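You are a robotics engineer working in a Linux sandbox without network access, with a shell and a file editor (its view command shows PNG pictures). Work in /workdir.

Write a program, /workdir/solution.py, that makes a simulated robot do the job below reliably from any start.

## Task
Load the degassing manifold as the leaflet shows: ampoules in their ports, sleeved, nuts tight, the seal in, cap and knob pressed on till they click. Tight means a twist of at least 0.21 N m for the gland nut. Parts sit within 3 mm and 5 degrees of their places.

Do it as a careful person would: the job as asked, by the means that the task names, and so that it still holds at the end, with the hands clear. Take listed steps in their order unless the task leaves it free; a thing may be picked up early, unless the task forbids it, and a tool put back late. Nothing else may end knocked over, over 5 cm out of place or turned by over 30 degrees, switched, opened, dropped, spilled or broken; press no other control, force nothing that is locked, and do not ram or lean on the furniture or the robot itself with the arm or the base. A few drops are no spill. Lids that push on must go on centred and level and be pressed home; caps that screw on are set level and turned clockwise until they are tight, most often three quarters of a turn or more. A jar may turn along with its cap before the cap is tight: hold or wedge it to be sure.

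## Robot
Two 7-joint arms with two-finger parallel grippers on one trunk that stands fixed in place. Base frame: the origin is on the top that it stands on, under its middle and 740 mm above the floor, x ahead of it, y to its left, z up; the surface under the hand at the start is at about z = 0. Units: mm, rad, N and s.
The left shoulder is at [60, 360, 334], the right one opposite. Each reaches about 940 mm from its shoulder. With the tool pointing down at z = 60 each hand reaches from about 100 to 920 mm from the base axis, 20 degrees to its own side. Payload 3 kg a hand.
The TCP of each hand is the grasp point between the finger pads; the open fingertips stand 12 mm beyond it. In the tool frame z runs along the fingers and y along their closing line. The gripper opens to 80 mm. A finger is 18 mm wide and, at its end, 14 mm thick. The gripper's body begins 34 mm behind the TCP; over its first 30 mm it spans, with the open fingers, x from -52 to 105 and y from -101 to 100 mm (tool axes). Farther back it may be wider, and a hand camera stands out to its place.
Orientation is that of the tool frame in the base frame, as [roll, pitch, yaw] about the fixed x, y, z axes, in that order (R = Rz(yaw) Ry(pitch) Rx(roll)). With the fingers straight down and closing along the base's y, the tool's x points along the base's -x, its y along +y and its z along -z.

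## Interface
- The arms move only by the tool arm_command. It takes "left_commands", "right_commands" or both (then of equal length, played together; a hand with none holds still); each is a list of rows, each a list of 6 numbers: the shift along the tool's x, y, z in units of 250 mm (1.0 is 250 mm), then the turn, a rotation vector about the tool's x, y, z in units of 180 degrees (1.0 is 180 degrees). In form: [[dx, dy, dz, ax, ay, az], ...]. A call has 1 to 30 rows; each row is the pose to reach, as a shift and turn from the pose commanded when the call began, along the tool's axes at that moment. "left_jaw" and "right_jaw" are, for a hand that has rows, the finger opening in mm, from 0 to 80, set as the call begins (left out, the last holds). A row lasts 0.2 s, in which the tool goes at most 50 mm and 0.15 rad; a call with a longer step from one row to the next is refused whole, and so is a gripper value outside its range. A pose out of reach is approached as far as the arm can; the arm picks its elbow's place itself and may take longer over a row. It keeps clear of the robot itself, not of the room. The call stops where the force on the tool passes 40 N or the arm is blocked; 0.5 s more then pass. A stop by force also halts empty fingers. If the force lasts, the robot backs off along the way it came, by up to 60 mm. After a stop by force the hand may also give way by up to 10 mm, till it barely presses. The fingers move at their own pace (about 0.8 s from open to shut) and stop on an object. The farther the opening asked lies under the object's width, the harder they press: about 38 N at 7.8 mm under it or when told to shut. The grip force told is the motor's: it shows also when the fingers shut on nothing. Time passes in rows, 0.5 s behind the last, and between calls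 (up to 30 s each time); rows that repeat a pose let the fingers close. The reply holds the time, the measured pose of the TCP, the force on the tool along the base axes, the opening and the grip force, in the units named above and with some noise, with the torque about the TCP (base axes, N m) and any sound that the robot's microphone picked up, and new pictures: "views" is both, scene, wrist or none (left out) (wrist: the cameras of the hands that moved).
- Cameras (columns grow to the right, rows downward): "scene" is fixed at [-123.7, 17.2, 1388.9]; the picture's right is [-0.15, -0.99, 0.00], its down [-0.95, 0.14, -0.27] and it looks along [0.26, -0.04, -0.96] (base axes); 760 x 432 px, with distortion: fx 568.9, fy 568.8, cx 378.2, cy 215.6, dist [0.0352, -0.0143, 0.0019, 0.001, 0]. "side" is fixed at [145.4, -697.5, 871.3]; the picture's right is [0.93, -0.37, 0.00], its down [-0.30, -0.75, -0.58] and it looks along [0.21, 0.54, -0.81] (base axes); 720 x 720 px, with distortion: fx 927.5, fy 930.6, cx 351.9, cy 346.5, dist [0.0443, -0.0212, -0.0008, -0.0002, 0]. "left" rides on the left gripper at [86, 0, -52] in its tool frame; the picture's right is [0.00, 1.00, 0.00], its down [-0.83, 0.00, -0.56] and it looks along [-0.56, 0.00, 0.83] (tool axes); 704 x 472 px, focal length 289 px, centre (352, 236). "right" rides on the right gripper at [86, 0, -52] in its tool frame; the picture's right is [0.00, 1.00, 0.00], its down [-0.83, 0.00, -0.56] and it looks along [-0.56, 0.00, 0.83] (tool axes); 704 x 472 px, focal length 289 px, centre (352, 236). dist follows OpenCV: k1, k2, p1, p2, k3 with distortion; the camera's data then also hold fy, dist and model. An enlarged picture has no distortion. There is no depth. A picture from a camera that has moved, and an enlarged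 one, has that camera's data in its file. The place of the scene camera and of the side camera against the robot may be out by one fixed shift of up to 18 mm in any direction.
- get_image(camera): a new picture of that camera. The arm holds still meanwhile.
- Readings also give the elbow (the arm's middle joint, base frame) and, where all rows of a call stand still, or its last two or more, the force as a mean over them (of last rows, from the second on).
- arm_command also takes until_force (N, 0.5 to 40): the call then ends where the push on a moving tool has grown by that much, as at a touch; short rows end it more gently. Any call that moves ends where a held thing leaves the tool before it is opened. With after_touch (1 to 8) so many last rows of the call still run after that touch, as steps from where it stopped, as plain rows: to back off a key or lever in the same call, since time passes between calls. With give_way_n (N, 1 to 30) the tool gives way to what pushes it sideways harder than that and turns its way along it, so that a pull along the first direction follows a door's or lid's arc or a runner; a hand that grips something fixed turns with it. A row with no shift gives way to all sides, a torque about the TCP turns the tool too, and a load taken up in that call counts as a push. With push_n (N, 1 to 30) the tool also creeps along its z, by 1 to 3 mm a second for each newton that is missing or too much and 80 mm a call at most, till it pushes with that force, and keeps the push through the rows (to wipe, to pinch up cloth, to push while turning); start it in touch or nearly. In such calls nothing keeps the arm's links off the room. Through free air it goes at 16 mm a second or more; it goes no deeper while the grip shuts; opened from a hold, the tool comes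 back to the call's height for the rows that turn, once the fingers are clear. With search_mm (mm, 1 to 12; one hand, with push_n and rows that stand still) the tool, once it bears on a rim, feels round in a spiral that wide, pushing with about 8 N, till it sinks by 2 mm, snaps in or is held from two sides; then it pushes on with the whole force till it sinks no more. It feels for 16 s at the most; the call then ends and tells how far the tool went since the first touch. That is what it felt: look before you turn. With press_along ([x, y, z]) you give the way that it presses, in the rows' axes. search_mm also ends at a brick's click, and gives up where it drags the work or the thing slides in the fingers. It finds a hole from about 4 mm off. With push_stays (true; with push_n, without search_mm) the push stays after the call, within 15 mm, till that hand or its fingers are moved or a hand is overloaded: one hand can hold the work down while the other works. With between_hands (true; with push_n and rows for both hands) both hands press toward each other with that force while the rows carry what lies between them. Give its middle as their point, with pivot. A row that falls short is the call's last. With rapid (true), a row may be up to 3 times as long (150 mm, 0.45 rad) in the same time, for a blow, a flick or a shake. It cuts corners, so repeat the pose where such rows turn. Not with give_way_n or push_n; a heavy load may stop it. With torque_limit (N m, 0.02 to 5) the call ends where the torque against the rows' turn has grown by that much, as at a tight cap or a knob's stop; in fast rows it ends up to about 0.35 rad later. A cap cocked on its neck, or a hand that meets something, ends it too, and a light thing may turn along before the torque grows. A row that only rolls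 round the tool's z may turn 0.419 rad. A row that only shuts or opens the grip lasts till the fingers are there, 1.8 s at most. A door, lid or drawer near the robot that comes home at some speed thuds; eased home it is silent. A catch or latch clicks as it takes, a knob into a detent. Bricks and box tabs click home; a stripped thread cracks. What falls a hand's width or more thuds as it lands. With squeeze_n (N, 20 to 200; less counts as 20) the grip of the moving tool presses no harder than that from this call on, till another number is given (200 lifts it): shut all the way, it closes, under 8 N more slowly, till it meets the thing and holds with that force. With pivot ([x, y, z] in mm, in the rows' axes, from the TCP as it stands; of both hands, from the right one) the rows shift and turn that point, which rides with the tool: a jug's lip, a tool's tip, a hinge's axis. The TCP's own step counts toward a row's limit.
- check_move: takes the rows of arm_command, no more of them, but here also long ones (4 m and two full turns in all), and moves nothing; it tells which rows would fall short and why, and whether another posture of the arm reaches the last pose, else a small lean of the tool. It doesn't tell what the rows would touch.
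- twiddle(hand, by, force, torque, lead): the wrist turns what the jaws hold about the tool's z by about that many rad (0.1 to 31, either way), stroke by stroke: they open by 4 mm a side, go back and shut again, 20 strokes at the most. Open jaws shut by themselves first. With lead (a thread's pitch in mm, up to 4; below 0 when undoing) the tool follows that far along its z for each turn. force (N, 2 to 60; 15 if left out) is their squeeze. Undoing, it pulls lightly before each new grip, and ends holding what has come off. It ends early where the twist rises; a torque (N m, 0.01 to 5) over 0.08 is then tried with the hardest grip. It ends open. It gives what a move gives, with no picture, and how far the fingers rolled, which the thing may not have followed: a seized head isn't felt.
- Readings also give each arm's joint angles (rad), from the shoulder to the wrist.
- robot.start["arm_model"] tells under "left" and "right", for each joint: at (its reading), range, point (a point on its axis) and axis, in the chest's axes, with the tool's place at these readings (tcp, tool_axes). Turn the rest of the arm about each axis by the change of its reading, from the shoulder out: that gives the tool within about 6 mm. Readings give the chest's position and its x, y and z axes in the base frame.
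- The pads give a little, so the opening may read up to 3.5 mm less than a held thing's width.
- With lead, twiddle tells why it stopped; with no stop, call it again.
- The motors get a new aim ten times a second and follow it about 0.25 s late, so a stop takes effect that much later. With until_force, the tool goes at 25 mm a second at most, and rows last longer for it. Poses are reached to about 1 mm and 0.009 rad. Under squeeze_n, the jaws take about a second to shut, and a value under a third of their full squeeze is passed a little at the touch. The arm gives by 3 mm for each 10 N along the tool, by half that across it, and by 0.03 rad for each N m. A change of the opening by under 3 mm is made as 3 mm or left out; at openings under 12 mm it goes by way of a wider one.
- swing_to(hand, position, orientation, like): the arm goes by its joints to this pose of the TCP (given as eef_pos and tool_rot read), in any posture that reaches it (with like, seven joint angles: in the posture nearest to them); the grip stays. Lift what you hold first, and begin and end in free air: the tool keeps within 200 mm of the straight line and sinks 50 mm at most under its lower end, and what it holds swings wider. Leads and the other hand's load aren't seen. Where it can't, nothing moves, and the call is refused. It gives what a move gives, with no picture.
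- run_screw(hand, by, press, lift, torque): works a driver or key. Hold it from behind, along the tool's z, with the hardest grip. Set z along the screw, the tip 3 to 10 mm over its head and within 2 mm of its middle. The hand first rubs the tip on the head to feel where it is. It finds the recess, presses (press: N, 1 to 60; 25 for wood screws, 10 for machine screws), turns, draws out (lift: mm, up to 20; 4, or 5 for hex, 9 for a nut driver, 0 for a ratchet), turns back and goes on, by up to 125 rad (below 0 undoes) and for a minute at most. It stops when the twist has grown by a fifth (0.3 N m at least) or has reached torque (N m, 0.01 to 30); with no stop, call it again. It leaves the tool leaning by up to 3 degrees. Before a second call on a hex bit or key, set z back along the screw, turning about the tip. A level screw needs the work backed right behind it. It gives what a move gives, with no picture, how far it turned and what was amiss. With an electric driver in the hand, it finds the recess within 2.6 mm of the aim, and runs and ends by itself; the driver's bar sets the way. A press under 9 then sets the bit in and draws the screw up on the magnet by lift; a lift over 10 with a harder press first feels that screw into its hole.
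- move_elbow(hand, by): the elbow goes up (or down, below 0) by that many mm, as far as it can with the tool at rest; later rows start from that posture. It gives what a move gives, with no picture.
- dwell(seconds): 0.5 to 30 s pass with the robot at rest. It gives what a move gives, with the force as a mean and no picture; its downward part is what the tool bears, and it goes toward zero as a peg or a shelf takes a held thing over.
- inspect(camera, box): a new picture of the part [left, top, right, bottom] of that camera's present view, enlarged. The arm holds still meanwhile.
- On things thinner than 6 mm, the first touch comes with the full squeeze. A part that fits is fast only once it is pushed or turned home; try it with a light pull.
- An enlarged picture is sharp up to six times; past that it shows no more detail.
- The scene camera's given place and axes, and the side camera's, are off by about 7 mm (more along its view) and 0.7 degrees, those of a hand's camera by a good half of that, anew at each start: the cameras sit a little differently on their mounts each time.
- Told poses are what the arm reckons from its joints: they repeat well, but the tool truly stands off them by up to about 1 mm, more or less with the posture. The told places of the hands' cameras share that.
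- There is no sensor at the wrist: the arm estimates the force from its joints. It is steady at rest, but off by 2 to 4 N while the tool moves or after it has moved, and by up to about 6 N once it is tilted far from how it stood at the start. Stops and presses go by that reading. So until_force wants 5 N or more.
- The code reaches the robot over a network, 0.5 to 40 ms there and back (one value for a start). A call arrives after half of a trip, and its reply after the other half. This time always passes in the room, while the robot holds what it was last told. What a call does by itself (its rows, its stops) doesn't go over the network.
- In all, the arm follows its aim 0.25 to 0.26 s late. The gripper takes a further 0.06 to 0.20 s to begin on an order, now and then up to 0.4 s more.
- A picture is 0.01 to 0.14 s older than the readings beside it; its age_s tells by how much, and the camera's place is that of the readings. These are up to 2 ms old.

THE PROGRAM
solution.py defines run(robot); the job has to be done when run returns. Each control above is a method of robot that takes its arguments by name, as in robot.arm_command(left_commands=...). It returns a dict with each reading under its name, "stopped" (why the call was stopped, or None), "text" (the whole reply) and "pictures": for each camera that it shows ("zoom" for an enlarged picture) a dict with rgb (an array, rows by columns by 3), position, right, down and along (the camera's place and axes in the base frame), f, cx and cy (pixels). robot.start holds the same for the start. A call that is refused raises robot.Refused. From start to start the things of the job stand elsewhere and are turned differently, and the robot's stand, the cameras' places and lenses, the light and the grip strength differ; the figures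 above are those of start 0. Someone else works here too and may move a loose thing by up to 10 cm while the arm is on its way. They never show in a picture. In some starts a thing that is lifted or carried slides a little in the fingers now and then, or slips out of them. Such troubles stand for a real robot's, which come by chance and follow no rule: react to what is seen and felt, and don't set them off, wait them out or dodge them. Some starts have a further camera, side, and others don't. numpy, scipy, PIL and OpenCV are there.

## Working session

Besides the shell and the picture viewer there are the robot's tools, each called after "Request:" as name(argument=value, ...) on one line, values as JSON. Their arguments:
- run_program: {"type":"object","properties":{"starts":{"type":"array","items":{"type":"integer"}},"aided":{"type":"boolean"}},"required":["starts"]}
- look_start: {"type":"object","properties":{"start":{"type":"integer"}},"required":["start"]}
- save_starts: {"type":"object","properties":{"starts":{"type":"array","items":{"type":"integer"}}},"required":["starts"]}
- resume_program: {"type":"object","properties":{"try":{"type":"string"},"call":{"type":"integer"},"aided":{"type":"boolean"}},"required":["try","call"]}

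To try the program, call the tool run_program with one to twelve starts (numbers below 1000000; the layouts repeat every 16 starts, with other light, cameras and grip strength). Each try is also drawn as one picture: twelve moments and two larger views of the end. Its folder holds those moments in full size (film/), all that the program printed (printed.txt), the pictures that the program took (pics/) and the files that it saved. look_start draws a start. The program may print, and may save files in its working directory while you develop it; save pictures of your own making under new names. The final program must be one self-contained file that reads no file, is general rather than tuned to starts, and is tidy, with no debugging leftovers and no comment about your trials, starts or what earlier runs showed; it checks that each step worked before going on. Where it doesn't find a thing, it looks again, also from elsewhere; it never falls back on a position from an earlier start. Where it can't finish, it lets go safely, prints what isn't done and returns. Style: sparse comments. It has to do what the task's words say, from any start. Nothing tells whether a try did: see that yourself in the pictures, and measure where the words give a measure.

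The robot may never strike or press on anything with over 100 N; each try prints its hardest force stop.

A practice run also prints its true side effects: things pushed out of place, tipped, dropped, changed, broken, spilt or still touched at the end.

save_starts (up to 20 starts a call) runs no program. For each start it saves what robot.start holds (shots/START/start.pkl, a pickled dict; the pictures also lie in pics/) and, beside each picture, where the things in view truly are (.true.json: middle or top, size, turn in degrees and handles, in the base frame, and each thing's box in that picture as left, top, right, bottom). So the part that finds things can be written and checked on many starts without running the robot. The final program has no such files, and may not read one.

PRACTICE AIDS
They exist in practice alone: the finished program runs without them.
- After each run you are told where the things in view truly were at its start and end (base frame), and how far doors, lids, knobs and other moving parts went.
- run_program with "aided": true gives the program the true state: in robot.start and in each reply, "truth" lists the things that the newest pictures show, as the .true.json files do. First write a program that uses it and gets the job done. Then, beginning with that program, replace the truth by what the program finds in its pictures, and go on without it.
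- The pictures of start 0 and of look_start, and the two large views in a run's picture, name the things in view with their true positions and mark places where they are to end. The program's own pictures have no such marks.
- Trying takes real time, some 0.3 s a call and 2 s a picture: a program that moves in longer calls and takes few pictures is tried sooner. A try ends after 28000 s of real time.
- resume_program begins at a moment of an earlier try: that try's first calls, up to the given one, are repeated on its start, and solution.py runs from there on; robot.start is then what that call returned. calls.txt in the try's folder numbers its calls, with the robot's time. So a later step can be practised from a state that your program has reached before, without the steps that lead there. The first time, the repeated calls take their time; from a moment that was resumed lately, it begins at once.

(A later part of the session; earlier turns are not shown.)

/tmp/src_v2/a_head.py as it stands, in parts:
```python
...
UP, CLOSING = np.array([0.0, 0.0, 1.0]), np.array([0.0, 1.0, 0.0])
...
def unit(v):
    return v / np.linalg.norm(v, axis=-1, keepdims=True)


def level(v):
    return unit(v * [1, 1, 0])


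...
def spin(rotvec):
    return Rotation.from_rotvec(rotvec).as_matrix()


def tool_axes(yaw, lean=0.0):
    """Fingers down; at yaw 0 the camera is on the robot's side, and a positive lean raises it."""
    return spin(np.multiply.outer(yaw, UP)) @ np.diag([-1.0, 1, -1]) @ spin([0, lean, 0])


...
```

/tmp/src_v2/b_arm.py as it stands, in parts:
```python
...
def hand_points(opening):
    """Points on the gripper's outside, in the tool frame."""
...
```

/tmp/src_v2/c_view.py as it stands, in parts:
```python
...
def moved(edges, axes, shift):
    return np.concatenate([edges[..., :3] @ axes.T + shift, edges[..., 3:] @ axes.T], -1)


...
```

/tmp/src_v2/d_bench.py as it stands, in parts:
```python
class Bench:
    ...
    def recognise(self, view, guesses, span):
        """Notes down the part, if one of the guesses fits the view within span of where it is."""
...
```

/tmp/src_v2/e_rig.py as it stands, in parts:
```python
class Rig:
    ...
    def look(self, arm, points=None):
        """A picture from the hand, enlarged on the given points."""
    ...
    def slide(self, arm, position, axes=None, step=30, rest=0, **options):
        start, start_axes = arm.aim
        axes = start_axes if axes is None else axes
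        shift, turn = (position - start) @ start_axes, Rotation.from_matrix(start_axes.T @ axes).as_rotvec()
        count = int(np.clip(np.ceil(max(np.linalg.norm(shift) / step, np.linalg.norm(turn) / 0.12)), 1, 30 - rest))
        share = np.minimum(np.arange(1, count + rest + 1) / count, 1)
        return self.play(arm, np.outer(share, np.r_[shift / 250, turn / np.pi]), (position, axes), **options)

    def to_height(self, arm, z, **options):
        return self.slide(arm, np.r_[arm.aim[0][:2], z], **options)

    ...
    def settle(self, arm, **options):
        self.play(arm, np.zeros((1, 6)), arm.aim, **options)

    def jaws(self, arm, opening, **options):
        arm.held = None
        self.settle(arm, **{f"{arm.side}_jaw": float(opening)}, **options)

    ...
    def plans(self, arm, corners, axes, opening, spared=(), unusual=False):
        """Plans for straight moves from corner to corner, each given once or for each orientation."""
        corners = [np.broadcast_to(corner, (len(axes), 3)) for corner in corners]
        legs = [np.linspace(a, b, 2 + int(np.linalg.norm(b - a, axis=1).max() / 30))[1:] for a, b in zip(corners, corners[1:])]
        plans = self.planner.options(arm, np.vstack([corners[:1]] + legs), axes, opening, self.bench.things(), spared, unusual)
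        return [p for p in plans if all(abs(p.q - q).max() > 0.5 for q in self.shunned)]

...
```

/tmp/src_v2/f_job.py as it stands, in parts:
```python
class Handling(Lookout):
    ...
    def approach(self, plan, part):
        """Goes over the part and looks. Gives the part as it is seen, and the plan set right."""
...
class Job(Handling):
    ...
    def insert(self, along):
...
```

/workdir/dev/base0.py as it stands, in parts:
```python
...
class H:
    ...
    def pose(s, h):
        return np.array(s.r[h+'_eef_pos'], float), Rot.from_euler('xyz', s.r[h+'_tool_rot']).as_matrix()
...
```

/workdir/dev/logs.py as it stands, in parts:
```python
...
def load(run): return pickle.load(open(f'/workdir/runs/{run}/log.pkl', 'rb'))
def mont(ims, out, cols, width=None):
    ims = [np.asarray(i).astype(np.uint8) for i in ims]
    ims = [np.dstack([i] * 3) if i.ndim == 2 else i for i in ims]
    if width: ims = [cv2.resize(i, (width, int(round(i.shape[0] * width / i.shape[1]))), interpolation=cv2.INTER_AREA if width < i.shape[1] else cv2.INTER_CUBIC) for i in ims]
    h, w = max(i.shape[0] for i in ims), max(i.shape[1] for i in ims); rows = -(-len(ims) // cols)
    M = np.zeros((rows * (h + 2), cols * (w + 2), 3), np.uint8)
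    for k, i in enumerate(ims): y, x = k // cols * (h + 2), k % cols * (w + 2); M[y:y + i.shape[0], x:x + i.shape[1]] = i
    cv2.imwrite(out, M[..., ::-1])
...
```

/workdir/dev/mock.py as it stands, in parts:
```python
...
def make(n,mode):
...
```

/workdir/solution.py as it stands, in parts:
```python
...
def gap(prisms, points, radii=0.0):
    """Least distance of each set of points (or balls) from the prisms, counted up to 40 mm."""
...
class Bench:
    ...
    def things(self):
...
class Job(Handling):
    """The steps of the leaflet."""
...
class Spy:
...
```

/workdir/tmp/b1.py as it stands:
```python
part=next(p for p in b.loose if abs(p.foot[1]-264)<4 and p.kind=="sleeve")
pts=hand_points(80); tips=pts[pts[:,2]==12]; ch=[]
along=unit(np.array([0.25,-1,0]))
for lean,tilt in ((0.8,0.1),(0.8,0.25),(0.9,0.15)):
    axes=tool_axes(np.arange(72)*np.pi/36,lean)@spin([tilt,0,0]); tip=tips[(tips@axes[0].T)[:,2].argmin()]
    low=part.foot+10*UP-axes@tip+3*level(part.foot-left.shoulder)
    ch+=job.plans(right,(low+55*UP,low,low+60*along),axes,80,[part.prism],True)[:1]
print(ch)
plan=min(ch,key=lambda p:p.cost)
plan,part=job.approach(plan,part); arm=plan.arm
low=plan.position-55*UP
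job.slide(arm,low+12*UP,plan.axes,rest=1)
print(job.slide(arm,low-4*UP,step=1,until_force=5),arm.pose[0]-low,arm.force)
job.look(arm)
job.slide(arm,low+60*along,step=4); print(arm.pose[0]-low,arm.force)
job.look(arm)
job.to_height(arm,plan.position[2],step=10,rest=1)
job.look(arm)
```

Request:
resume_program(try="024_start42", call=144)

```text
start 42: the program ran to its end; ended at 213 s after 5 calls; force stops 0; side effects: none; picture: runs/026_start42/film.png
truly, at the start (base frame, mm): green banded ampoule middle [356.0, 179.0, 32.0], turned -90.0 degrees; seal sleeve middle [97.0, 222.0, 6.0], turned 103.0 degrees; red banded ampoule middle [356.0, 263.0, 32.0], turned -90.0 degrees; seal sleeve middle [357.0, 529.0, 6.0], turned 45.0 degrees; yellow banded ampoule middle [356.0, 137.0, 32.0], turned -90.0 degrees; seal sleeve middle [410.0, 415.0, 6.0], turned -24.0 degrees; blue banded ampoule middle [356.0, 221.0, 32.0], turned -90.0 degrees; seal sleeve middle [129.0, 264.0, 6.0], turned -39.0 degrees; port seal middle [153.0, 465.0, 6.0], turned -37.0 degrees; gland nut middle [33.0, -153.0, 12.0], turned -130.0 degrees; gland nut middle [346.0, -84.0, 12.0], turned -67.0 degrees; gland nut middle [186.0, -193.0, 12.0], turned -111.0 degrees; gland nut middle [233.0, -100.0, 12.0], turned 61.0 degrees; port cap middle [419.0, 561.0, 10.0], turned -22.0 degrees; vent knob middle [127.0, 139.0, 9.0], turned -38.0 degrees; manifold leaflet middle [517.0, 115.0, 133.0], turned -94.0 degrees
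truly, at the end (base frame, mm): green banded ampoule middle [356.0, 179.0, 32.0], turned -90.0 degrees; seal sleeve middle [337.0, 21.0, 6.0], turned 13.0 degrees; red banded ampoule middle [356.0, 263.0, 32.0], turned -90.0 degrees; seal sleeve middle [357.0, 529.0, 6.0], turned 45.0 degrees; yellow banded ampoule middle [356.0, 137.0, 32.0], turned -90.0 degrees; seal sleeve middle [410.0, 415.0, 6.0], turned -24.0 degrees; blue banded ampoule middle [356.0, 221.0, 32.0], turned -90.0 degrees; seal sleeve middle [129.0, 264.0, 6.0], turned -39.0 degrees; port seal middle [135.0, -120.0, 6.0], turned -112.0 degrees; gland nut middle [456.0, 640.0, 12.0], turned 34.0 degrees; gland nut middle [346.0, -84.0, 12.0], turned -67.0 degrees; gland nut middle [186.0, -193.0, 12.0], turned -111.0 degrees; port cap middle [419.0, 561.0, 10.0], turned -22.0 degrees; vent knob middle [127.0, 139.0, 9.0], turned -38.0 degrees; degassing manifold block middle [236.0, 200.0, 33.0], turned -90.0 degrees; manifold leaflet middle [517.0, 115.0, 133.0], turned -94.0 degrees
[<right cost 2.5 at [100. 222.  84.] z [-0.58  0.43 -0.69] y [ 0.65  0.75 -0.07] open 80>]
Traceback (most recent call last):
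  File "solution.py", line 1604, in run
    try: body(job,robot)
         ~~~~^^^^^^^^^^^
  File "solution.py", line 1618, in body
    plan,part=job.approach(plan,part); arm=plan.arm
              ~~~~~~~~~~~~^^^^^^^^^^^
  File "solution.py", line 1570, in new
    r = old(s, *a, **k)
  File "solution.py", line 1214, in approach
    raise Mishap(f"the {part.kind} has been moved")
<run_path>.Mishap: the sleeve has been moved
```

```bash
cd /workdir && python3 -c "
import sys; sys.path.insert(0,'dev')
from logs import *
mont([cv2.imdecode(load(r)[0]['pic']['rgb'],1) for r in ('025_start42','026_start42')],'/tmp/m.png',2)"
```

```text
(no output)
```

View /tmp/m.png

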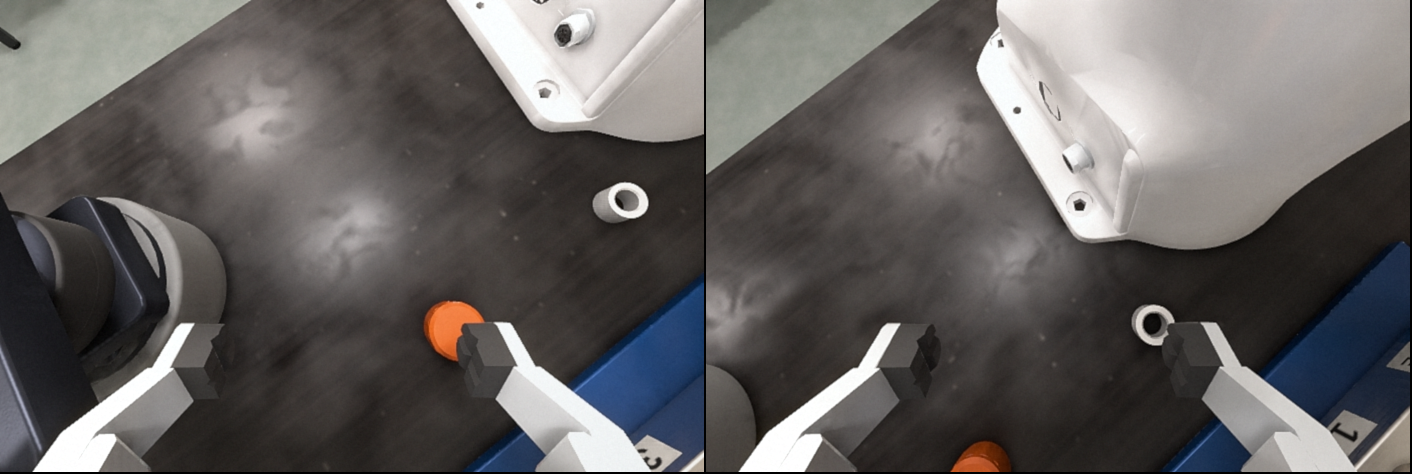

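```bash
cd /workdir && sed -i 's/^plan,part=job.approach(plan,part); arm=plan.arm/plan,part=job.approach(plan._replace(opening=20),part); arm=plan.arm; job.jaws(arm,80)/' tmp/b1.py && python3 dev/resume.py 024_start42 144 tmp/b1.py
```

```text
(no output)
```

Request:
resume_program(try="024_start42", call=144)

```text
start 42: the program ran to its end; ended at 224 s after 13 calls; force stops 0; side effects: none; picture: runs/027_start42/film.png
truly, at the start (base frame, mm): green banded ampoule middle [356.0, 179.0, 32.0], turned -90.0 degrees; seal sleeve middle [97.0, 222.0, 6.0], turned 103.0 degrees; red banded ampoule middle [356.0, 263.0, 32.0], turned -90.0 degrees; seal sleeve middle [357.0, 529.0, 6.0], turned 45.0 degrees; yellow banded ampoule middle [356.0, 137.0, 32.0], turned -90.0 degrees; seal sleeve middle [410.0, 415.0, 6.0], turned -24.0 degrees; blue banded ampoule middle [356.0, 221.0, 32.0], turned -90.0 degrees; seal sleeve middle [129.0, 264.0, 6.0], turned -39.0 degrees; port seal middle [153.0, 465.0, 6.0], turned -37.0 degrees; gland nut middle [33.0, -153.0, 12.0], turned -130.0 degrees; gland nut middle [346.0, -84.0, 12.0], turned -67.0 degrees; gland nut middle [186.0, -193.0, 12.0], turned -111.0 degrees; gland nut middle [233.0, -100.0, 12.0], turned 61.0 degrees; port cap middle [419.0, 561.0, 10.0], turned -22.0 degrees; vent knob middle [127.0, 139.0, 9.0], turned -38.0 degrees; manifold leaflet middle [517.0, 115.0, 133.0], turned -94.0 degrees
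truly, at the end (base frame, mm): green banded ampoule middle [356.0, 179.0, 32.0], turned -90.0 degrees; seal sleeve middle [337.0, 21.0, 6.0], turned 13.0 degrees; red banded ampoule middle [356.0, 263.0, 32.0], turned -90.0 degrees; seal sleeve middle [357.0, 529.0, 6.0], turned 45.0 degrees; yellow banded ampoule middle [356.0, 137.0, 32.0], turned -90.0 degrees; seal sleeve middle [410.0, 415.0, 6.0], turned -24.0 degrees; blue banded ampoule middle [356.0, 221.0, 32.0], turned -90.0 degrees; seal sleeve middle [132.0, 260.0, 6.0], turned -42.0 degrees; port seal middle [135.0, -120.0, 6.0], turned -112.0 degrees; gland nut middle [456.0, 640.0, 12.0], turned 34.0 degrees; gland nut middle [346.0, -84.0, 12.0], turned -67.0 degrees; gland nut middle [186.0, -193.0, 12.0], turned -111.0 degrees; port cap middle [419.0, 561.0, 10.0], turned -22.0 degrees; vent knob middle [127.0, 139.0, 9.0], turned -38.0 degrees; degassing manifold block middle [236.0, 200.0, 33.0], turned -90.0 degrees; manifold leaflet middle [517.0, 115.0, 133.0], turned -94.0 degrees
[<right cost 2.5 at [100. 222.  84.] z [-0.58  0.43 -0.69] y [ 0.65  0.75 -0.07] open 80>]
True [0.13 0.42 1.17] [ 1.5 -1.9  2.4]
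[ 14.53 -58.78   0.47] [ 1.5 -0.3  0.1]
```

```bash
cd /workdir && python3 -c "
import sys; sys.path.insert(0,'dev')
from logs import *
mont([cv2.imdecode(e['pic']['rgb'],1) for e in load('027_start42')],'/tmp/m.png',2)"
```

```text
(no output)
```

View /tmp/m.png

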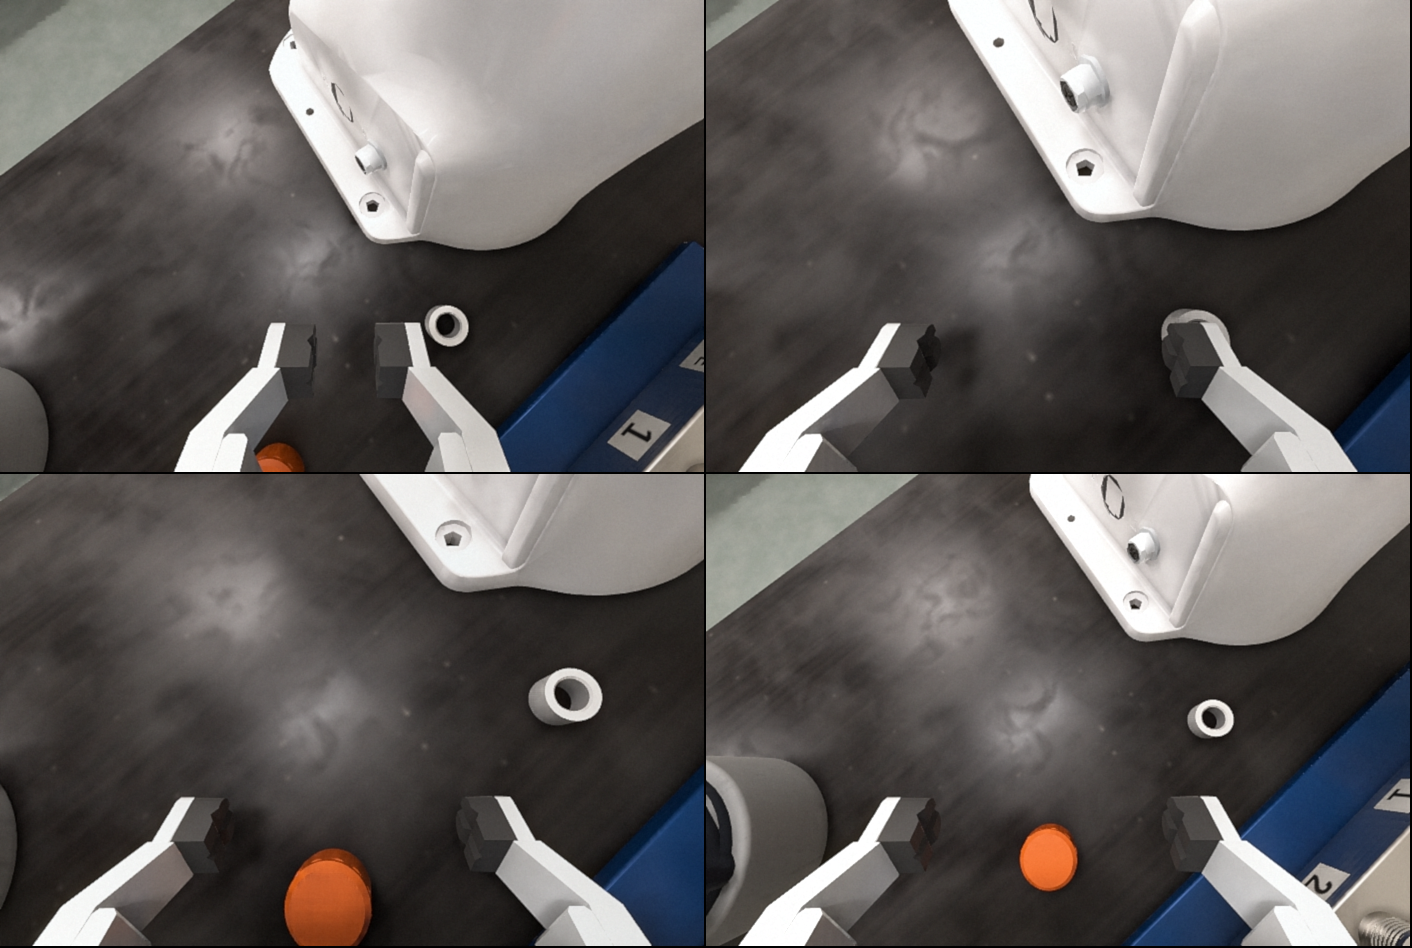

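```bash
cd /workdir && cat > tmp/b1.py <<'EOF'
pts=hand_points(80); tips=pts[pts[:,2]==12]
part=next(p for p in b.loose if abs(p.foot[1]-264)<4 and p.kind=="sleeve")
for (lean,tilt),deep in (((0.8,0.35),1.5),((0.85,0.1),3),((0.85,0.25),2)):
    along=unit(np.array([0.4,-1,0]))
    axes=tool_axes(np.arange(72)*np.pi/36,lean)@spin([tilt,0,0]); tip=tips[(tips@axes[0].T)[:,2].argmin()]
    if tilt<0.2: tip=tip-[0,5,0]
    low=part.foot+9*UP-axes@tip+0.5*level(part.foot-left.shoulder)
    ch=job.plans(right,(low+55*UP,low,low+25*along),axes,80,[part.prism],True)[:1]
    print(lean,tilt,ch)
    if not ch: continue
    plan,part=job.approach(ch[0]._replace(opening=16),part); arm=plan.arm; job.jaws(arm,80)
    low=plan.position-55*UP
    job.slide(arm,low+12*UP,plan.axes,rest=1)
    print(job.slide(arm,low-4*UP,step=1,until_force=5),arm.pose[0]-low,arm.force)
    job.to_height(arm,arm.pose[0][2]-deep,step=1); print(arm.pose[0]-low,arm.force)
    job.look(arm)
    job.slide(arm,arm.aim[0]+25*along,step=2); print(arm.pose[0]-low,arm.force)
    job.look(arm)
    job.to_height(arm,plan.position[2],step=10,rest=1); job.jaws(arm,10)
    v=job.look(arm); b.loose.remove(part); new=b.recognise(v,[part.moved(12*along)],18); print(part,new); part=new
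EOF
python3 dev/resume.py 024_start42 144 tmp/b1.py
```

```text
(no output)
```

Request:
resume_program(try="024_start42", call=144)

```text
start 42: the program ran to its end; ended at 204 s after 0 calls; force stops 0; side effects: none; picture: runs/028_start42/film.png
truly, at the start (base frame, mm): green banded ampoule middle [356.0, 179.0, 32.0], turned -90.0 degrees; seal sleeve middle [97.0, 222.0, 6.0], turned 103.0 degrees; red banded ampoule middle [356.0, 263.0, 32.0], turned -90.0 degrees; seal sleeve middle [357.0, 529.0, 6.0], turned 45.0 degrees; yellow banded ampoule middle [356.0, 137.0, 32.0], turned -90.0 degrees; seal sleeve middle [410.0, 415.0, 6.0], turned -24.0 degrees; blue banded ampoule middle [356.0, 221.0, 32.0], turned -90.0 degrees; seal sleeve middle [129.0, 264.0, 6.0], turned -39.0 degrees; port seal middle [153.0, 465.0, 6.0], turned -37.0 degrees; gland nut middle [33.0, -153.0, 12.0], turned -130.0 degrees; gland nut middle [346.0, -84.0, 12.0], turned -67.0 degrees; gland nut middle [186.0, -193.0, 12.0], turned -111.0 degrees; gland nut middle [233.0, -100.0, 12.0], turned 61.0 degrees; port cap middle [419.0, 561.0, 10.0], turned -22.0 degrees; vent knob middle [127.0, 139.0, 9.0], turned -38.0 degrees; manifold leaflet middle [517.0, 115.0, 133.0], turned -94.0 degrees
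truly, at the end (base frame, mm): green banded ampoule middle [356.0, 179.0, 32.0], turned -90.0 degrees; seal sleeve middle [337.0, 21.0, 6.0], turned 13.0 degrees; red banded ampoule middle [356.0, 263.0, 32.0], turned -90.0 degrees; seal sleeve middle [357.0, 529.0, 6.0], turned 45.0 degrees; yellow banded ampoule middle [356.0, 137.0, 32.0], turned -90.0 degrees; seal sleeve middle [410.0, 415.0, 6.0], turned -24.0 degrees; blue banded ampoule middle [356.0, 221.0, 32.0], turned -90.0 degrees; seal sleeve middle [129.0, 264.0, 6.0], turned -39.0 degrees; port seal middle [135.0, -120.0, 6.0], turned -112.0 degrees; gland nut middle [456.0, 640.0, 12.0], turned 34.0 degrees; gland nut middle [346.0, -84.0, 12.0], turned -67.0 degrees; gland nut middle [186.0, -193.0, 12.0], turned -111.0 degrees; port cap middle [419.0, 561.0, 10.0], turned -22.0 degrees; vent knob middle [127.0, 139.0, 9.0], turned -38.0 degrees; degassing manifold block middle [236.0, 200.0, 33.0], turned -90.0 degrees; manifold leaflet middle [517.0, 115.0, 133.0], turned -94.0 degrees
0.8 0.35 []
0.85 0.1 []
0.85 0.25 []
```

```bash
cd /workdir && cp /tmp/solution_log_v2.py solution.py && cat > tmp/dr2.py <<'EOF'
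import sys,os,time; sys.path.insert(0,'/workdir/dev'); os.chdir('/tmp')
from mock import *
G,m,w=make(10,'n'); g=types.SimpleNamespace(**G); UP=g.UP
job=g.Job(g.Spy(m)); b=job.bench; b.manifold,b.rack,b.leaflet=w.manifold,w.rack,w.leaflet
part=next(p for p in w.loose if abs(p.foot[1]-264)<2 and p.kind=='sleeve'); 
for drop in ((97,),(97,127)):
  b.loose=[p for p in w.loose if all(abs(p.foot[0]-x)>1.2 for x in drop)]
  others=[x for x in b.things() if x!=part.prism]; print(drop,len(b.loose))
  pts=g.hand_points(80); tips=pts[pts[:,2]==12]
  for lean in (-0.7,-0.6,-0.5,0.7,0.8,0.85,0.9,0.95,1.0):
    row=[]
    for tilt in (-0.5,-0.3,0.1,0.2,0.3,0.4,0.5,0.6):
        yaws=np.arange(144)*np.pi/72
        axes=g.tool_axes(yaws,lean)@g.spin([tilt,0,0]); tip=tips[(tips@axes[0].T)[:,2].argmin()]
        low=part.foot+8.5*UP-axes@tip+1*g.level(part.foot-[60,360,0])
        P=pts@axes.transpose(0,2,1)+low[:,None]
        r=np.array([g.gap(others,P)-2,g.gap(job.planner.trunk,P)+1,P[...,2].min(1)-1]); k=r.min(0).argmax()
        row.append('%4.0f/%3.0f%s'%(r.min(0)[k],np.degrees(yaws[k]),'otf'[r[:,k].argmin()]))
    print('%5.2f'%lean,*row)
EOF
python3 tmp/dr2.py
```

```text
(97,) 14
-0.70   -1/105o   -0/120t  -17/160o  -15/ 83o   -7/ 95o   -4/102o    0/110t   -0/112t
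-0.60   -2/110t   -1/135t  -16/152t  -14/ 90o   -6/110o   -1/107o   -1/110t   -1/112t
-0.50   -5/142t   -2/142t  -13/118o  -10/122o   -5/118o   -3/110t   -5/110t   -7/110t
 0.70    0/325t   -4/315o    1/335t    1/332t    1/328t    0/325t    0/322t   -0/320t
 0.80   -0/285o   -8/345o    3/338t    2/335t    2/330t    2/328t    1/280o   -1/320o
 0.85   -2/285o   -8/348t    3/335t    3/335t    3/330t    1/285o   -0/278o   -1/318o
 0.90   -3/280o   -8/348o    3/335o    2/295t    2/290o    2/282t   -1/260o   -2/318o
 0.95   -4/280o  -10/312o    3/300t    3/292t    3/288t    1/272o   -2/285o   -4/253o
 1.00   -5/275t  -11/312o    2/295f    4/292t    3/285t    0/262o   -2/255o   -2/250o
(97, 127) 13
-0.70   -0/102t   -0/112t  -17/160o  -15/ 83o   -7/ 95o   -4/102o    0/110t   -0/112t
-0.60   -2/110t   -1/135t  -16/152t  -14/ 90o   -6/110o   -1/107o   -1/110t   -1/112t
-0.50   -5/142t   -2/142t  -13/118o  -10/122o   -5/118o   -3/110t   -5/110t   -7/110t
 0.70    0/325t   -4/315o    1/335t    1/332t    1/328t    0/325t    0/322t   -0/320t
 0.80   -0/285o   -8/345o    3/338t    2/335t    2/330t    2/328t    1/280o   -1/320o
 0.85   -2/285o   -8/348t    3/335t    3/335t    3/330t    1/285o   -0/278o   -1/318o
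 0.90   -3/280o   -8/348o    3/335o    2/295t    2/290o    2/282t   -1/260o   -2/318o
 0.95   -4/280o  -10/312o    3/300t    3/292t    3/288t    1/272o   -2/285o   -4/253o
 1.00   -5/275t  -11/312o    2/295f    4/292t    3/285t    0/262o   -2/255o   -2/250o
```

```bash
cd /workdir && sed -i 's/((0.8,0.35),1.5),((0.85,0.1),3),((0.85,0.25),2)/((0.85,0.3),1.5),((0.85,0.1),3),((0.6,0.45),1)/; s/\[0.4,-1,0\]/[0.05,-1,0]/; s/0.5\*level/1*level/; s/np.arange(72)\*np.pi\/36/np.arange(144)*np.pi\/72/' tmp/b1.py && python3 dev/resume.py 024_start42 144 tmp/b1.py
```

```text
(no output)
```

Request:
resume_program(try="024_start42", call=144)

```text
start 42: the program ran to its end; ended at 228 s after 15 calls; force stops 0; side effects: none; picture: runs/029_start42/film.png
truly, at the start (base frame, mm): green banded ampoule middle [356.0, 179.0, 32.0], turned -90.0 degrees; seal sleeve middle [97.0, 222.0, 6.0], turned 103.0 degrees; red banded ampoule middle [356.0, 263.0, 32.0], turned -90.0 degrees; seal sleeve middle [357.0, 529.0, 6.0], turned 45.0 degrees; yellow banded ampoule middle [356.0, 137.0, 32.0], turned -90.0 degrees; seal sleeve middle [410.0, 415.0, 6.0], turned -24.0 degrees; blue banded ampoule middle [356.0, 221.0, 32.0], turned -90.0 degrees; seal sleeve middle [129.0, 264.0, 6.0], turned -39.0 degrees; port seal middle [153.0, 465.0, 6.0], turned -37.0 degrees; gland nut middle [33.0, -153.0, 12.0], turned -130.0 degrees; gland nut middle [346.0, -84.0, 12.0], turned -67.0 degrees; gland nut middle [186.0, -193.0, 12.0], turned -111.0 degrees; gland nut middle [233.0, -100.0, 12.0], turned 61.0 degrees; port cap middle [419.0, 561.0, 10.0], turned -22.0 degrees; vent knob middle [127.0, 139.0, 9.0], turned -38.0 degrees; manifold leaflet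 middle [517.0, 115.0, 133.0], turned -94.0 degrees
truly, at the end (base frame, mm): green banded ampoule middle [356.0, 179.0, 32.0], turned -90.0 degrees; seal sleeve middle [337.0, 21.0, 6.0], turned 13.0 degrees; red banded ampoule middle [356.0, 263.0, 32.0], turned -90.0 degrees; seal sleeve middle [357.0, 529.0, 6.0], turned 45.0 degrees; yellow banded ampoule middle [356.0, 137.0, 32.0], turned -90.0 degrees; seal sleeve middle [410.0, 415.0, 6.0], turned -24.0 degrees; blue banded ampoule middle [356.0, 221.0, 32.0], turned -90.0 degrees; seal sleeve middle [129.0, 249.0, 10.0], turned -3.0 degrees; port seal middle [135.0, -120.0, 6.0], turned -112.0 degrees; gland nut middle [456.0, 640.0, 12.0], turned 34.0 degrees; gland nut middle [346.0, -84.0, 12.0], turned -67.0 degrees; gland nut middle [186.0, -193.0, 12.0], turned -111.0 degrees; gland nut middle [233.0, -100.0, 12.0], turned 61.0 degrees; port cap middle [419.0, 561.0, 10.0], turned -22.0 degrees; vent knob middle [127.0, 139.0, 9.0], turned -38.0 degrees; degassing manifold block middle [236.0, 200.0, 33.0], turned -90.0 degrees
0.85 0.3 [<right cost 2.8 at [120. 216.  89.] z [-0.77  0.1  -0.63] y [ 0.29  0.94 -0.2 ] open 80>]
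True [0.18 0.76 0.84] [ 2.6 -0.3  3. ]
[0.58 0.26 0.34] [2.3 0.2 4.5]
[  0.98 -25.14  -0.56] [ 3.   1.7 -0.1]
<white sleeve [129.2 263.8   0. ] [0. 0. 1.]> None
Traceback (most recent call last):
  File "solution.py", line 1604, in run
    try: body(job,robot)
         ~~~~^^^^^^^^^^^
  File "solution.py", line 1615, in body
    low=part.foot+9*UP-axes@tip+1*level(part.foot-left.shoulder)
        ^^^^^^^^^
AttributeError: 'NoneType' object has no attribute 'foot'
```

```bash
cd /workdir && cp /tmp/solution_log_v2.py solution.py && cat > tmp/dr3.py <<'EOF'
import sys,os,time; sys.path.insert(0,'/workdir/dev'); os.chdir('/tmp')
from mock import *
G,m,w=make(10,'n'); g=types.SimpleNamespace(**G); UP=g.UP
job=g.Job(g.Spy(m)); b=job.bench; b.manifold,b.rack,b.leaflet=w.manifold,w.rack,w.leaflet
part=next(p for p in w.loose if abs(p.foot[1]-264)<2 and p.kind=='sleeve'); 
for drop in ((97,),(97,127)):
  b.loose=[p for p in w.loose if all(abs(p.foot[0]-x)>1.2 for x in drop)]
  others=[x for x in b.things() if x!=part.prism]; print(drop,len(b.loose))
  pts=g.hand_points(80)
  for side in (-1,1):
   for lean in (-0.65,-0.6,-0.55,-0.5,-0.4,0.7,0.8,0.85,0.9,0.95):
    row=[]
    for tilt in (-0.1,-0.05,0,0.05,0.1,0.2,0.3,0.4):
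        yaws=np.arange(144)*np.pi/72
        axes=g.tool_axes(yaws,lean)@g.spin([side*-tilt,0,0]); along=-side*g.level(axes[:,:,1])
        pad=np.array([-6.5*np.sign(lean),40*side,9.5])
        low=part.foot+9*UP-13*along-axes@pad
        P=pts@axes.transpose(0,2,1)+low[:,None]
        gain=np.linalg.norm(part.foot+60*along-[60,360,0],axis=1)-118
        r=np.array([g.gap(others,P)-2,g.gap(job.planner.trunk,P)+1,P[...,2].min(1)-1,np.where((gain>5)&(along[:,1]<0),99,-99)]); k=r.min(0).argmax()
        row.append('%4.0f/%3.0f%s%3.0f'%(r.min(0)[k],np.degrees(yaws[k]),'otfg'[r[:,k].argmin()],gain[k]))
    if any(float(x[:4])>=0 for x in row): print(side,'%5.2f'%lean,*row)
EOF
python3 tmp/dr3.py
```

```text
(97,) 14
1  0.85   -3/292o  6   -1/305o 16    0/308o 16   -0/310t 17   -2/318f 21   -8/308f  8  -14/318f 13  -20/  7f 48
1  0.90   -6/292o  6   -4/295o  6   -2/297o  7    0/310o 16   -1/308f 12   -7/308f  8  -13/  0f 46  -18/  7f 47
(97, 127) 13
1  0.85   -3/292o  6   -1/305o 16    0/308o 16   -0/310t 17   -2/318f 21   -8/308f  8  -14/318f 13  -20/  7f 48
1  0.90   -6/292o  6   -4/295o  6   -2/297o  7    0/310o 16   -1/308f 12   -7/308f  8  -13/  0f 46  -18/  7f 47
```

```bash
cd /workdir && cp /tmp/solution_log_v2.py solution.py && cat > tmp/dr2.py <<'EOF'
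import sys,os,time; sys.path.insert(0,'/workdir/dev'); os.chdir('/tmp')
from mock import *
G,m,w=make(10,'n'); g=types.SimpleNamespace(**G); UP=g.UP
job=g.Job(g.Spy(m)); b=job.bench; b.manifold,b.rack,b.leaflet=w.manifold,w.rack,w.leaflet
part=next(p for p in w.loose if abs(p.foot[1]-264)<2 and p.kind=='sleeve'); 
for drop in ((97,),(97,127)):
  b.loose=[p for p in w.loose if all(abs(p.foot[0]-x)>1.2 for x in drop)]
  others=[x for x in b.things() if x!=part.prism]; print(drop,len(b.loose))
  pts=g.hand_points(0); tips=pts[pts[:,2]==12]
  for lean in (-0.7,-0.6,-0.5,0.7,0.8,0.85,0.9,0.95,1.0):
    row=[]
    for tilt in (-0.5,-0.4,-0.35,-0.3,-0.25,-0.2,0.2,0.3,0.4):
        yaws=np.arange(144)*np.pi/72
        axes=g.spin(np.outer(yaws,UP))@g.spin([-tilt,0,0])@g.tool_axes(0.,lean); tip=tips[(tips@axes[0].T)[:,2].argmin()]
        low=part.foot+10*UP-axes@tip+[0,-2,0]
        P=pts@axes.transpose(0,2,1)+low[:,None]
        r=np.array([g.gap(others,P)-2,g.gap(job.planner.trunk,P)+1,P[...,2].min(1)-1]); k=r.min(0).argmax()
        row.append('%4.0f/%3.0f%s%2.0f'%(r.min(0)[k],np.degrees(yaws[k]),'otf'[r[:,k].argmin()],np.sign(tip[1])))
    print('%5.2f'%lean,*row)
EOF
python3 tmp/dr2.py
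```

```text
(97,) 14
-0.70  -17/162t-1  -13/122o-1  -11/ 83t-1  -11/ 85t-1  -10/138o-1  -10/ 92t-1   -3/105t 1   -2/110o 1   -1/112o 1
-0.60  -16/125o-1  -14/120o-1  -12/125o-1   -8/132o-1   -7/132o-1   -7/132t-1   -6/122t 1   -6/122t 1   -6/125t 1
-0.50  -13/118o-1  -13/120t-1  -14/128t-1  -12/ 92t-1  -14/125t-1  -14/122t-1  -14/128t 1  -13/152o 1  -10/147t 1
 0.70   -9/308f-1   -3/318t-1   -4/320t-1   -4/315t-1   -4/318t-1   -5/322t-1   -7/315t 1  -11/265t 1  -13/302o 1
 0.80  -12/278f-1   -3/310f-1   -0/315t-1   -1/302t-1    1/310t-1   -0/285t-1   -2/345t 1   -8/342t 1  -13/342t 1
 0.85  -14/278f-1   -5/308f-1   -0/308f-1    1/312t-1    2/302t-1    2/300t-1   -5/345o 1   -6/348o 1   -9/345t 1
 0.90  -16/278f-1   -7/278f-1   -2/308f-1    2/305f-1    2/300t-1    2/300t-1   -8/342o 1   -9/265o 1  -10/345o 1
 0.95  -18/278f-1   -9/278f-1   -4/260f-1    0/308f-1    3/292t-1    1/268t-1   -9/270o 1  -10/345o 1  -10/345o 1
 1.00  -20/278f-1  -11/278f-1   -7/255f-1   -2/278f-1    2/265f-1    2/262f-1   -8/268t 1  -11/345o 1  -13/345o 1
(97, 127) 13
-0.70  -17/162t-1  -13/122o-1  -11/ 83t-1  -11/ 85t-1  -10/138o-1  -10/ 92t-1   -3/105t 1   -2/110o 1   -1/112o 1
-0.60  -16/125o-1  -14/120o-1  -12/125o-1   -8/132o-1   -7/132o-1   -7/132t-1   -6/122t 1   -6/122t 1   -6/125t 1
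-0.50  -13/118o-1  -13/120t-1  -14/128t-1  -12/ 92t-1  -14/125t-1  -14/122t-1  -14/128t 1  -13/152o 1  -10/147t 1
 0.70   -9/308f-1   -3/318t-1   -4/320t-1   -4/315t-1   -4/318t-1   -5/322t-1   -7/315t 1  -11/265t 1  -13/302o 1
 0.80  -12/278f-1   -3/310f-1   -0/315t-1   -1/302t-1    1/310t-1   -0/285t-1   -2/345t 1   -8/342t 1  -13/342t 1
 0.85  -14/278f-1   -5/308f-1   -0/308f-1    1/312t-1    2/302t-1    2/300t-1   -5/345o 1   -6/348o 1   -9/345t 1
 0.90  -16/278f-1   -7/278f-1   -2/308f-1    2/305f-1    2/300t-1    2/300t-1   -8/342o 1   -9/265o 1  -10/345o 1
 0.95  -18/278f-1   -9/278f-1   -4/260f-1    0/308f-1    3/292t-1    1/268t-1   -9/270o 1  -10/345o 1  -10/345o 1
 1.00  -20/278f-1  -11/278f-1   -7/255f-1   -2/278f-1    2/265f-1    2/262f-1   -8/268t 1  -11/345o 1  -13/345o 1
```

```bash
cd /workdir && cat > tmp/b1.py <<'EOF'
pts=hand_points(0); tips=pts[pts[:,2]==12]
part=next(p for p in b.loose if abs(p.foot[1]-264)<4 and p.kind=="sleeve")
lean,tilt=0.88,-0.25
along=unit(np.array([-0.1,-1,0]))
axes=spin(np.outer(np.arange(144)*np.pi/72,UP))@spin([-tilt,0,0])@tool_axes(0.,lean); tip=tips[(tips@axes[0].T)[:,2].argmin()]
low=part.foot+10*UP-axes@tip+2*along
ch=job.plans(right,(low+55*UP,low,low+45*along),axes,0,[part.prism],True)[:1]
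print(lean,tilt,ch)
plan,part=job.approach(ch[0]._replace(opening=60),part); arm=plan.arm; job.jaws(arm,0,squeeze_n=20); job.settle(arm)
low=plan.position-55*UP
job.slide(arm,low+10*UP,plan.axes,rest=1)
print(job.slide(arm,low-4*UP,step=0.7,until_force=5),arm.pose[0]-low,arm.force)
job.look(arm)
for k in range(3):
    job.slide(arm,arm.aim[0]+15*along,step=2); print(arm.pose[0]-low,arm.force)
    job.look(arm)
job.to_height(arm,plan.position[2],step=10,rest=1); job.jaws(arm,60)
v=job.look(arm); b.loose.remove(part); new=b.recognise(v,[part.moved(40*along)],18); print(part,new); part=new
EOF
python3 dev/resume.py 024_start42 144 tmp/b1.py
```

```text
(no output)
```

Request:
resume_program(try="024_start42", call=144)

```text
start 42: the program ran to its end; ended at 204 s after 0 calls; force stops 0; side effects: none; picture: runs/030_start42/film.png
truly, at the start (base frame, mm): green banded ampoule middle [356.0, 179.0, 32.0], turned -90.0 degrees; seal sleeve middle [97.0, 222.0, 6.0], turned 103.0 degrees; red banded ampoule middle [356.0, 263.0, 32.0], turned -90.0 degrees; seal sleeve middle [357.0, 529.0, 6.0], turned 45.0 degrees; yellow banded ampoule middle [356.0, 137.0, 32.0], turned -90.0 degrees; seal sleeve middle [410.0, 415.0, 6.0], turned -24.0 degrees; blue banded ampoule middle [356.0, 221.0, 32.0], turned -90.0 degrees; seal sleeve middle [129.0, 264.0, 6.0], turned -39.0 degrees; port seal middle [153.0, 465.0, 6.0], turned -37.0 degrees; gland nut middle [33.0, -153.0, 12.0], turned -130.0 degrees; gland nut middle [346.0, -84.0, 12.0], turned -67.0 degrees; gland nut middle [186.0, -193.0, 12.0], turned -111.0 degrees; gland nut middle [233.0, -100.0, 12.0], turned 61.0 degrees; port cap middle [419.0, 561.0, 10.0], turned -22.0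 degrees; vent knob middle [127.0, 139.0, 9.0], turned -38.0 degrees; manifold leaflet middle [517.0, 115.0, 133.0], turned -94.0 degrees
truly, at the end (base frame, mm): green banded ampoule middle [356.0, 179.0, 32.0], turned -90.0 degrees; seal sleeve middle [337.0, 21.0, 6.0], turned 13.0 degrees; red banded ampoule middle [356.0, 263.0, 32.0], turned -90.0 degrees; seal sleeve middle [357.0, 529.0, 6.0], turned 45.0 degrees; yellow banded ampoule middle [356.0, 137.0, 32.0], turned -90.0 degrees; seal sleeve middle [410.0, 415.0, 6.0], turned -24.0 degrees; blue banded ampoule middle [356.0, 221.0, 32.0], turned -90.0 degrees; seal sleeve middle [129.0, 264.0, 6.0], turned -39.0 degrees; port seal middle [135.0, -120.0, 6.0], turned -112.0 degrees; gland nut middle [456.0, 640.0, 12.0], turned 34.0 degrees; gland nut middle [346.0, -84.0, 12.0], turned -67.0 degrees; gland nut middle [186.0, -193.0, 12.0], turned -111.0 degrees; port cap middle [419.0, 561.0, 10.0], turned -22.0 degrees; vent knob middle [127.0, 139.0, 9.0], turned -38.0 degrees; degassing manifold block middle [236.0, 200.0, 33.0], turned -90.0 degrees; manifold leaflet middle [517.0, 115.0, 133.0], turned -94.0 degrees
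0.88 -0.25 []
Traceback (most recent call last):
  File "solution.py", line 1604, in run
    try: body(job,robot)
         ~~~~^^^^^^^^^^^
  File "solution.py", line 1617, in body
    plan,part=job.approach(ch[0]._replace(opening=60),part); arm=plan.arm; job.jaws(arm,0,squeeze_n=20); job.settle(arm)
                           ~~^^^
IndexError: list index out of range
```

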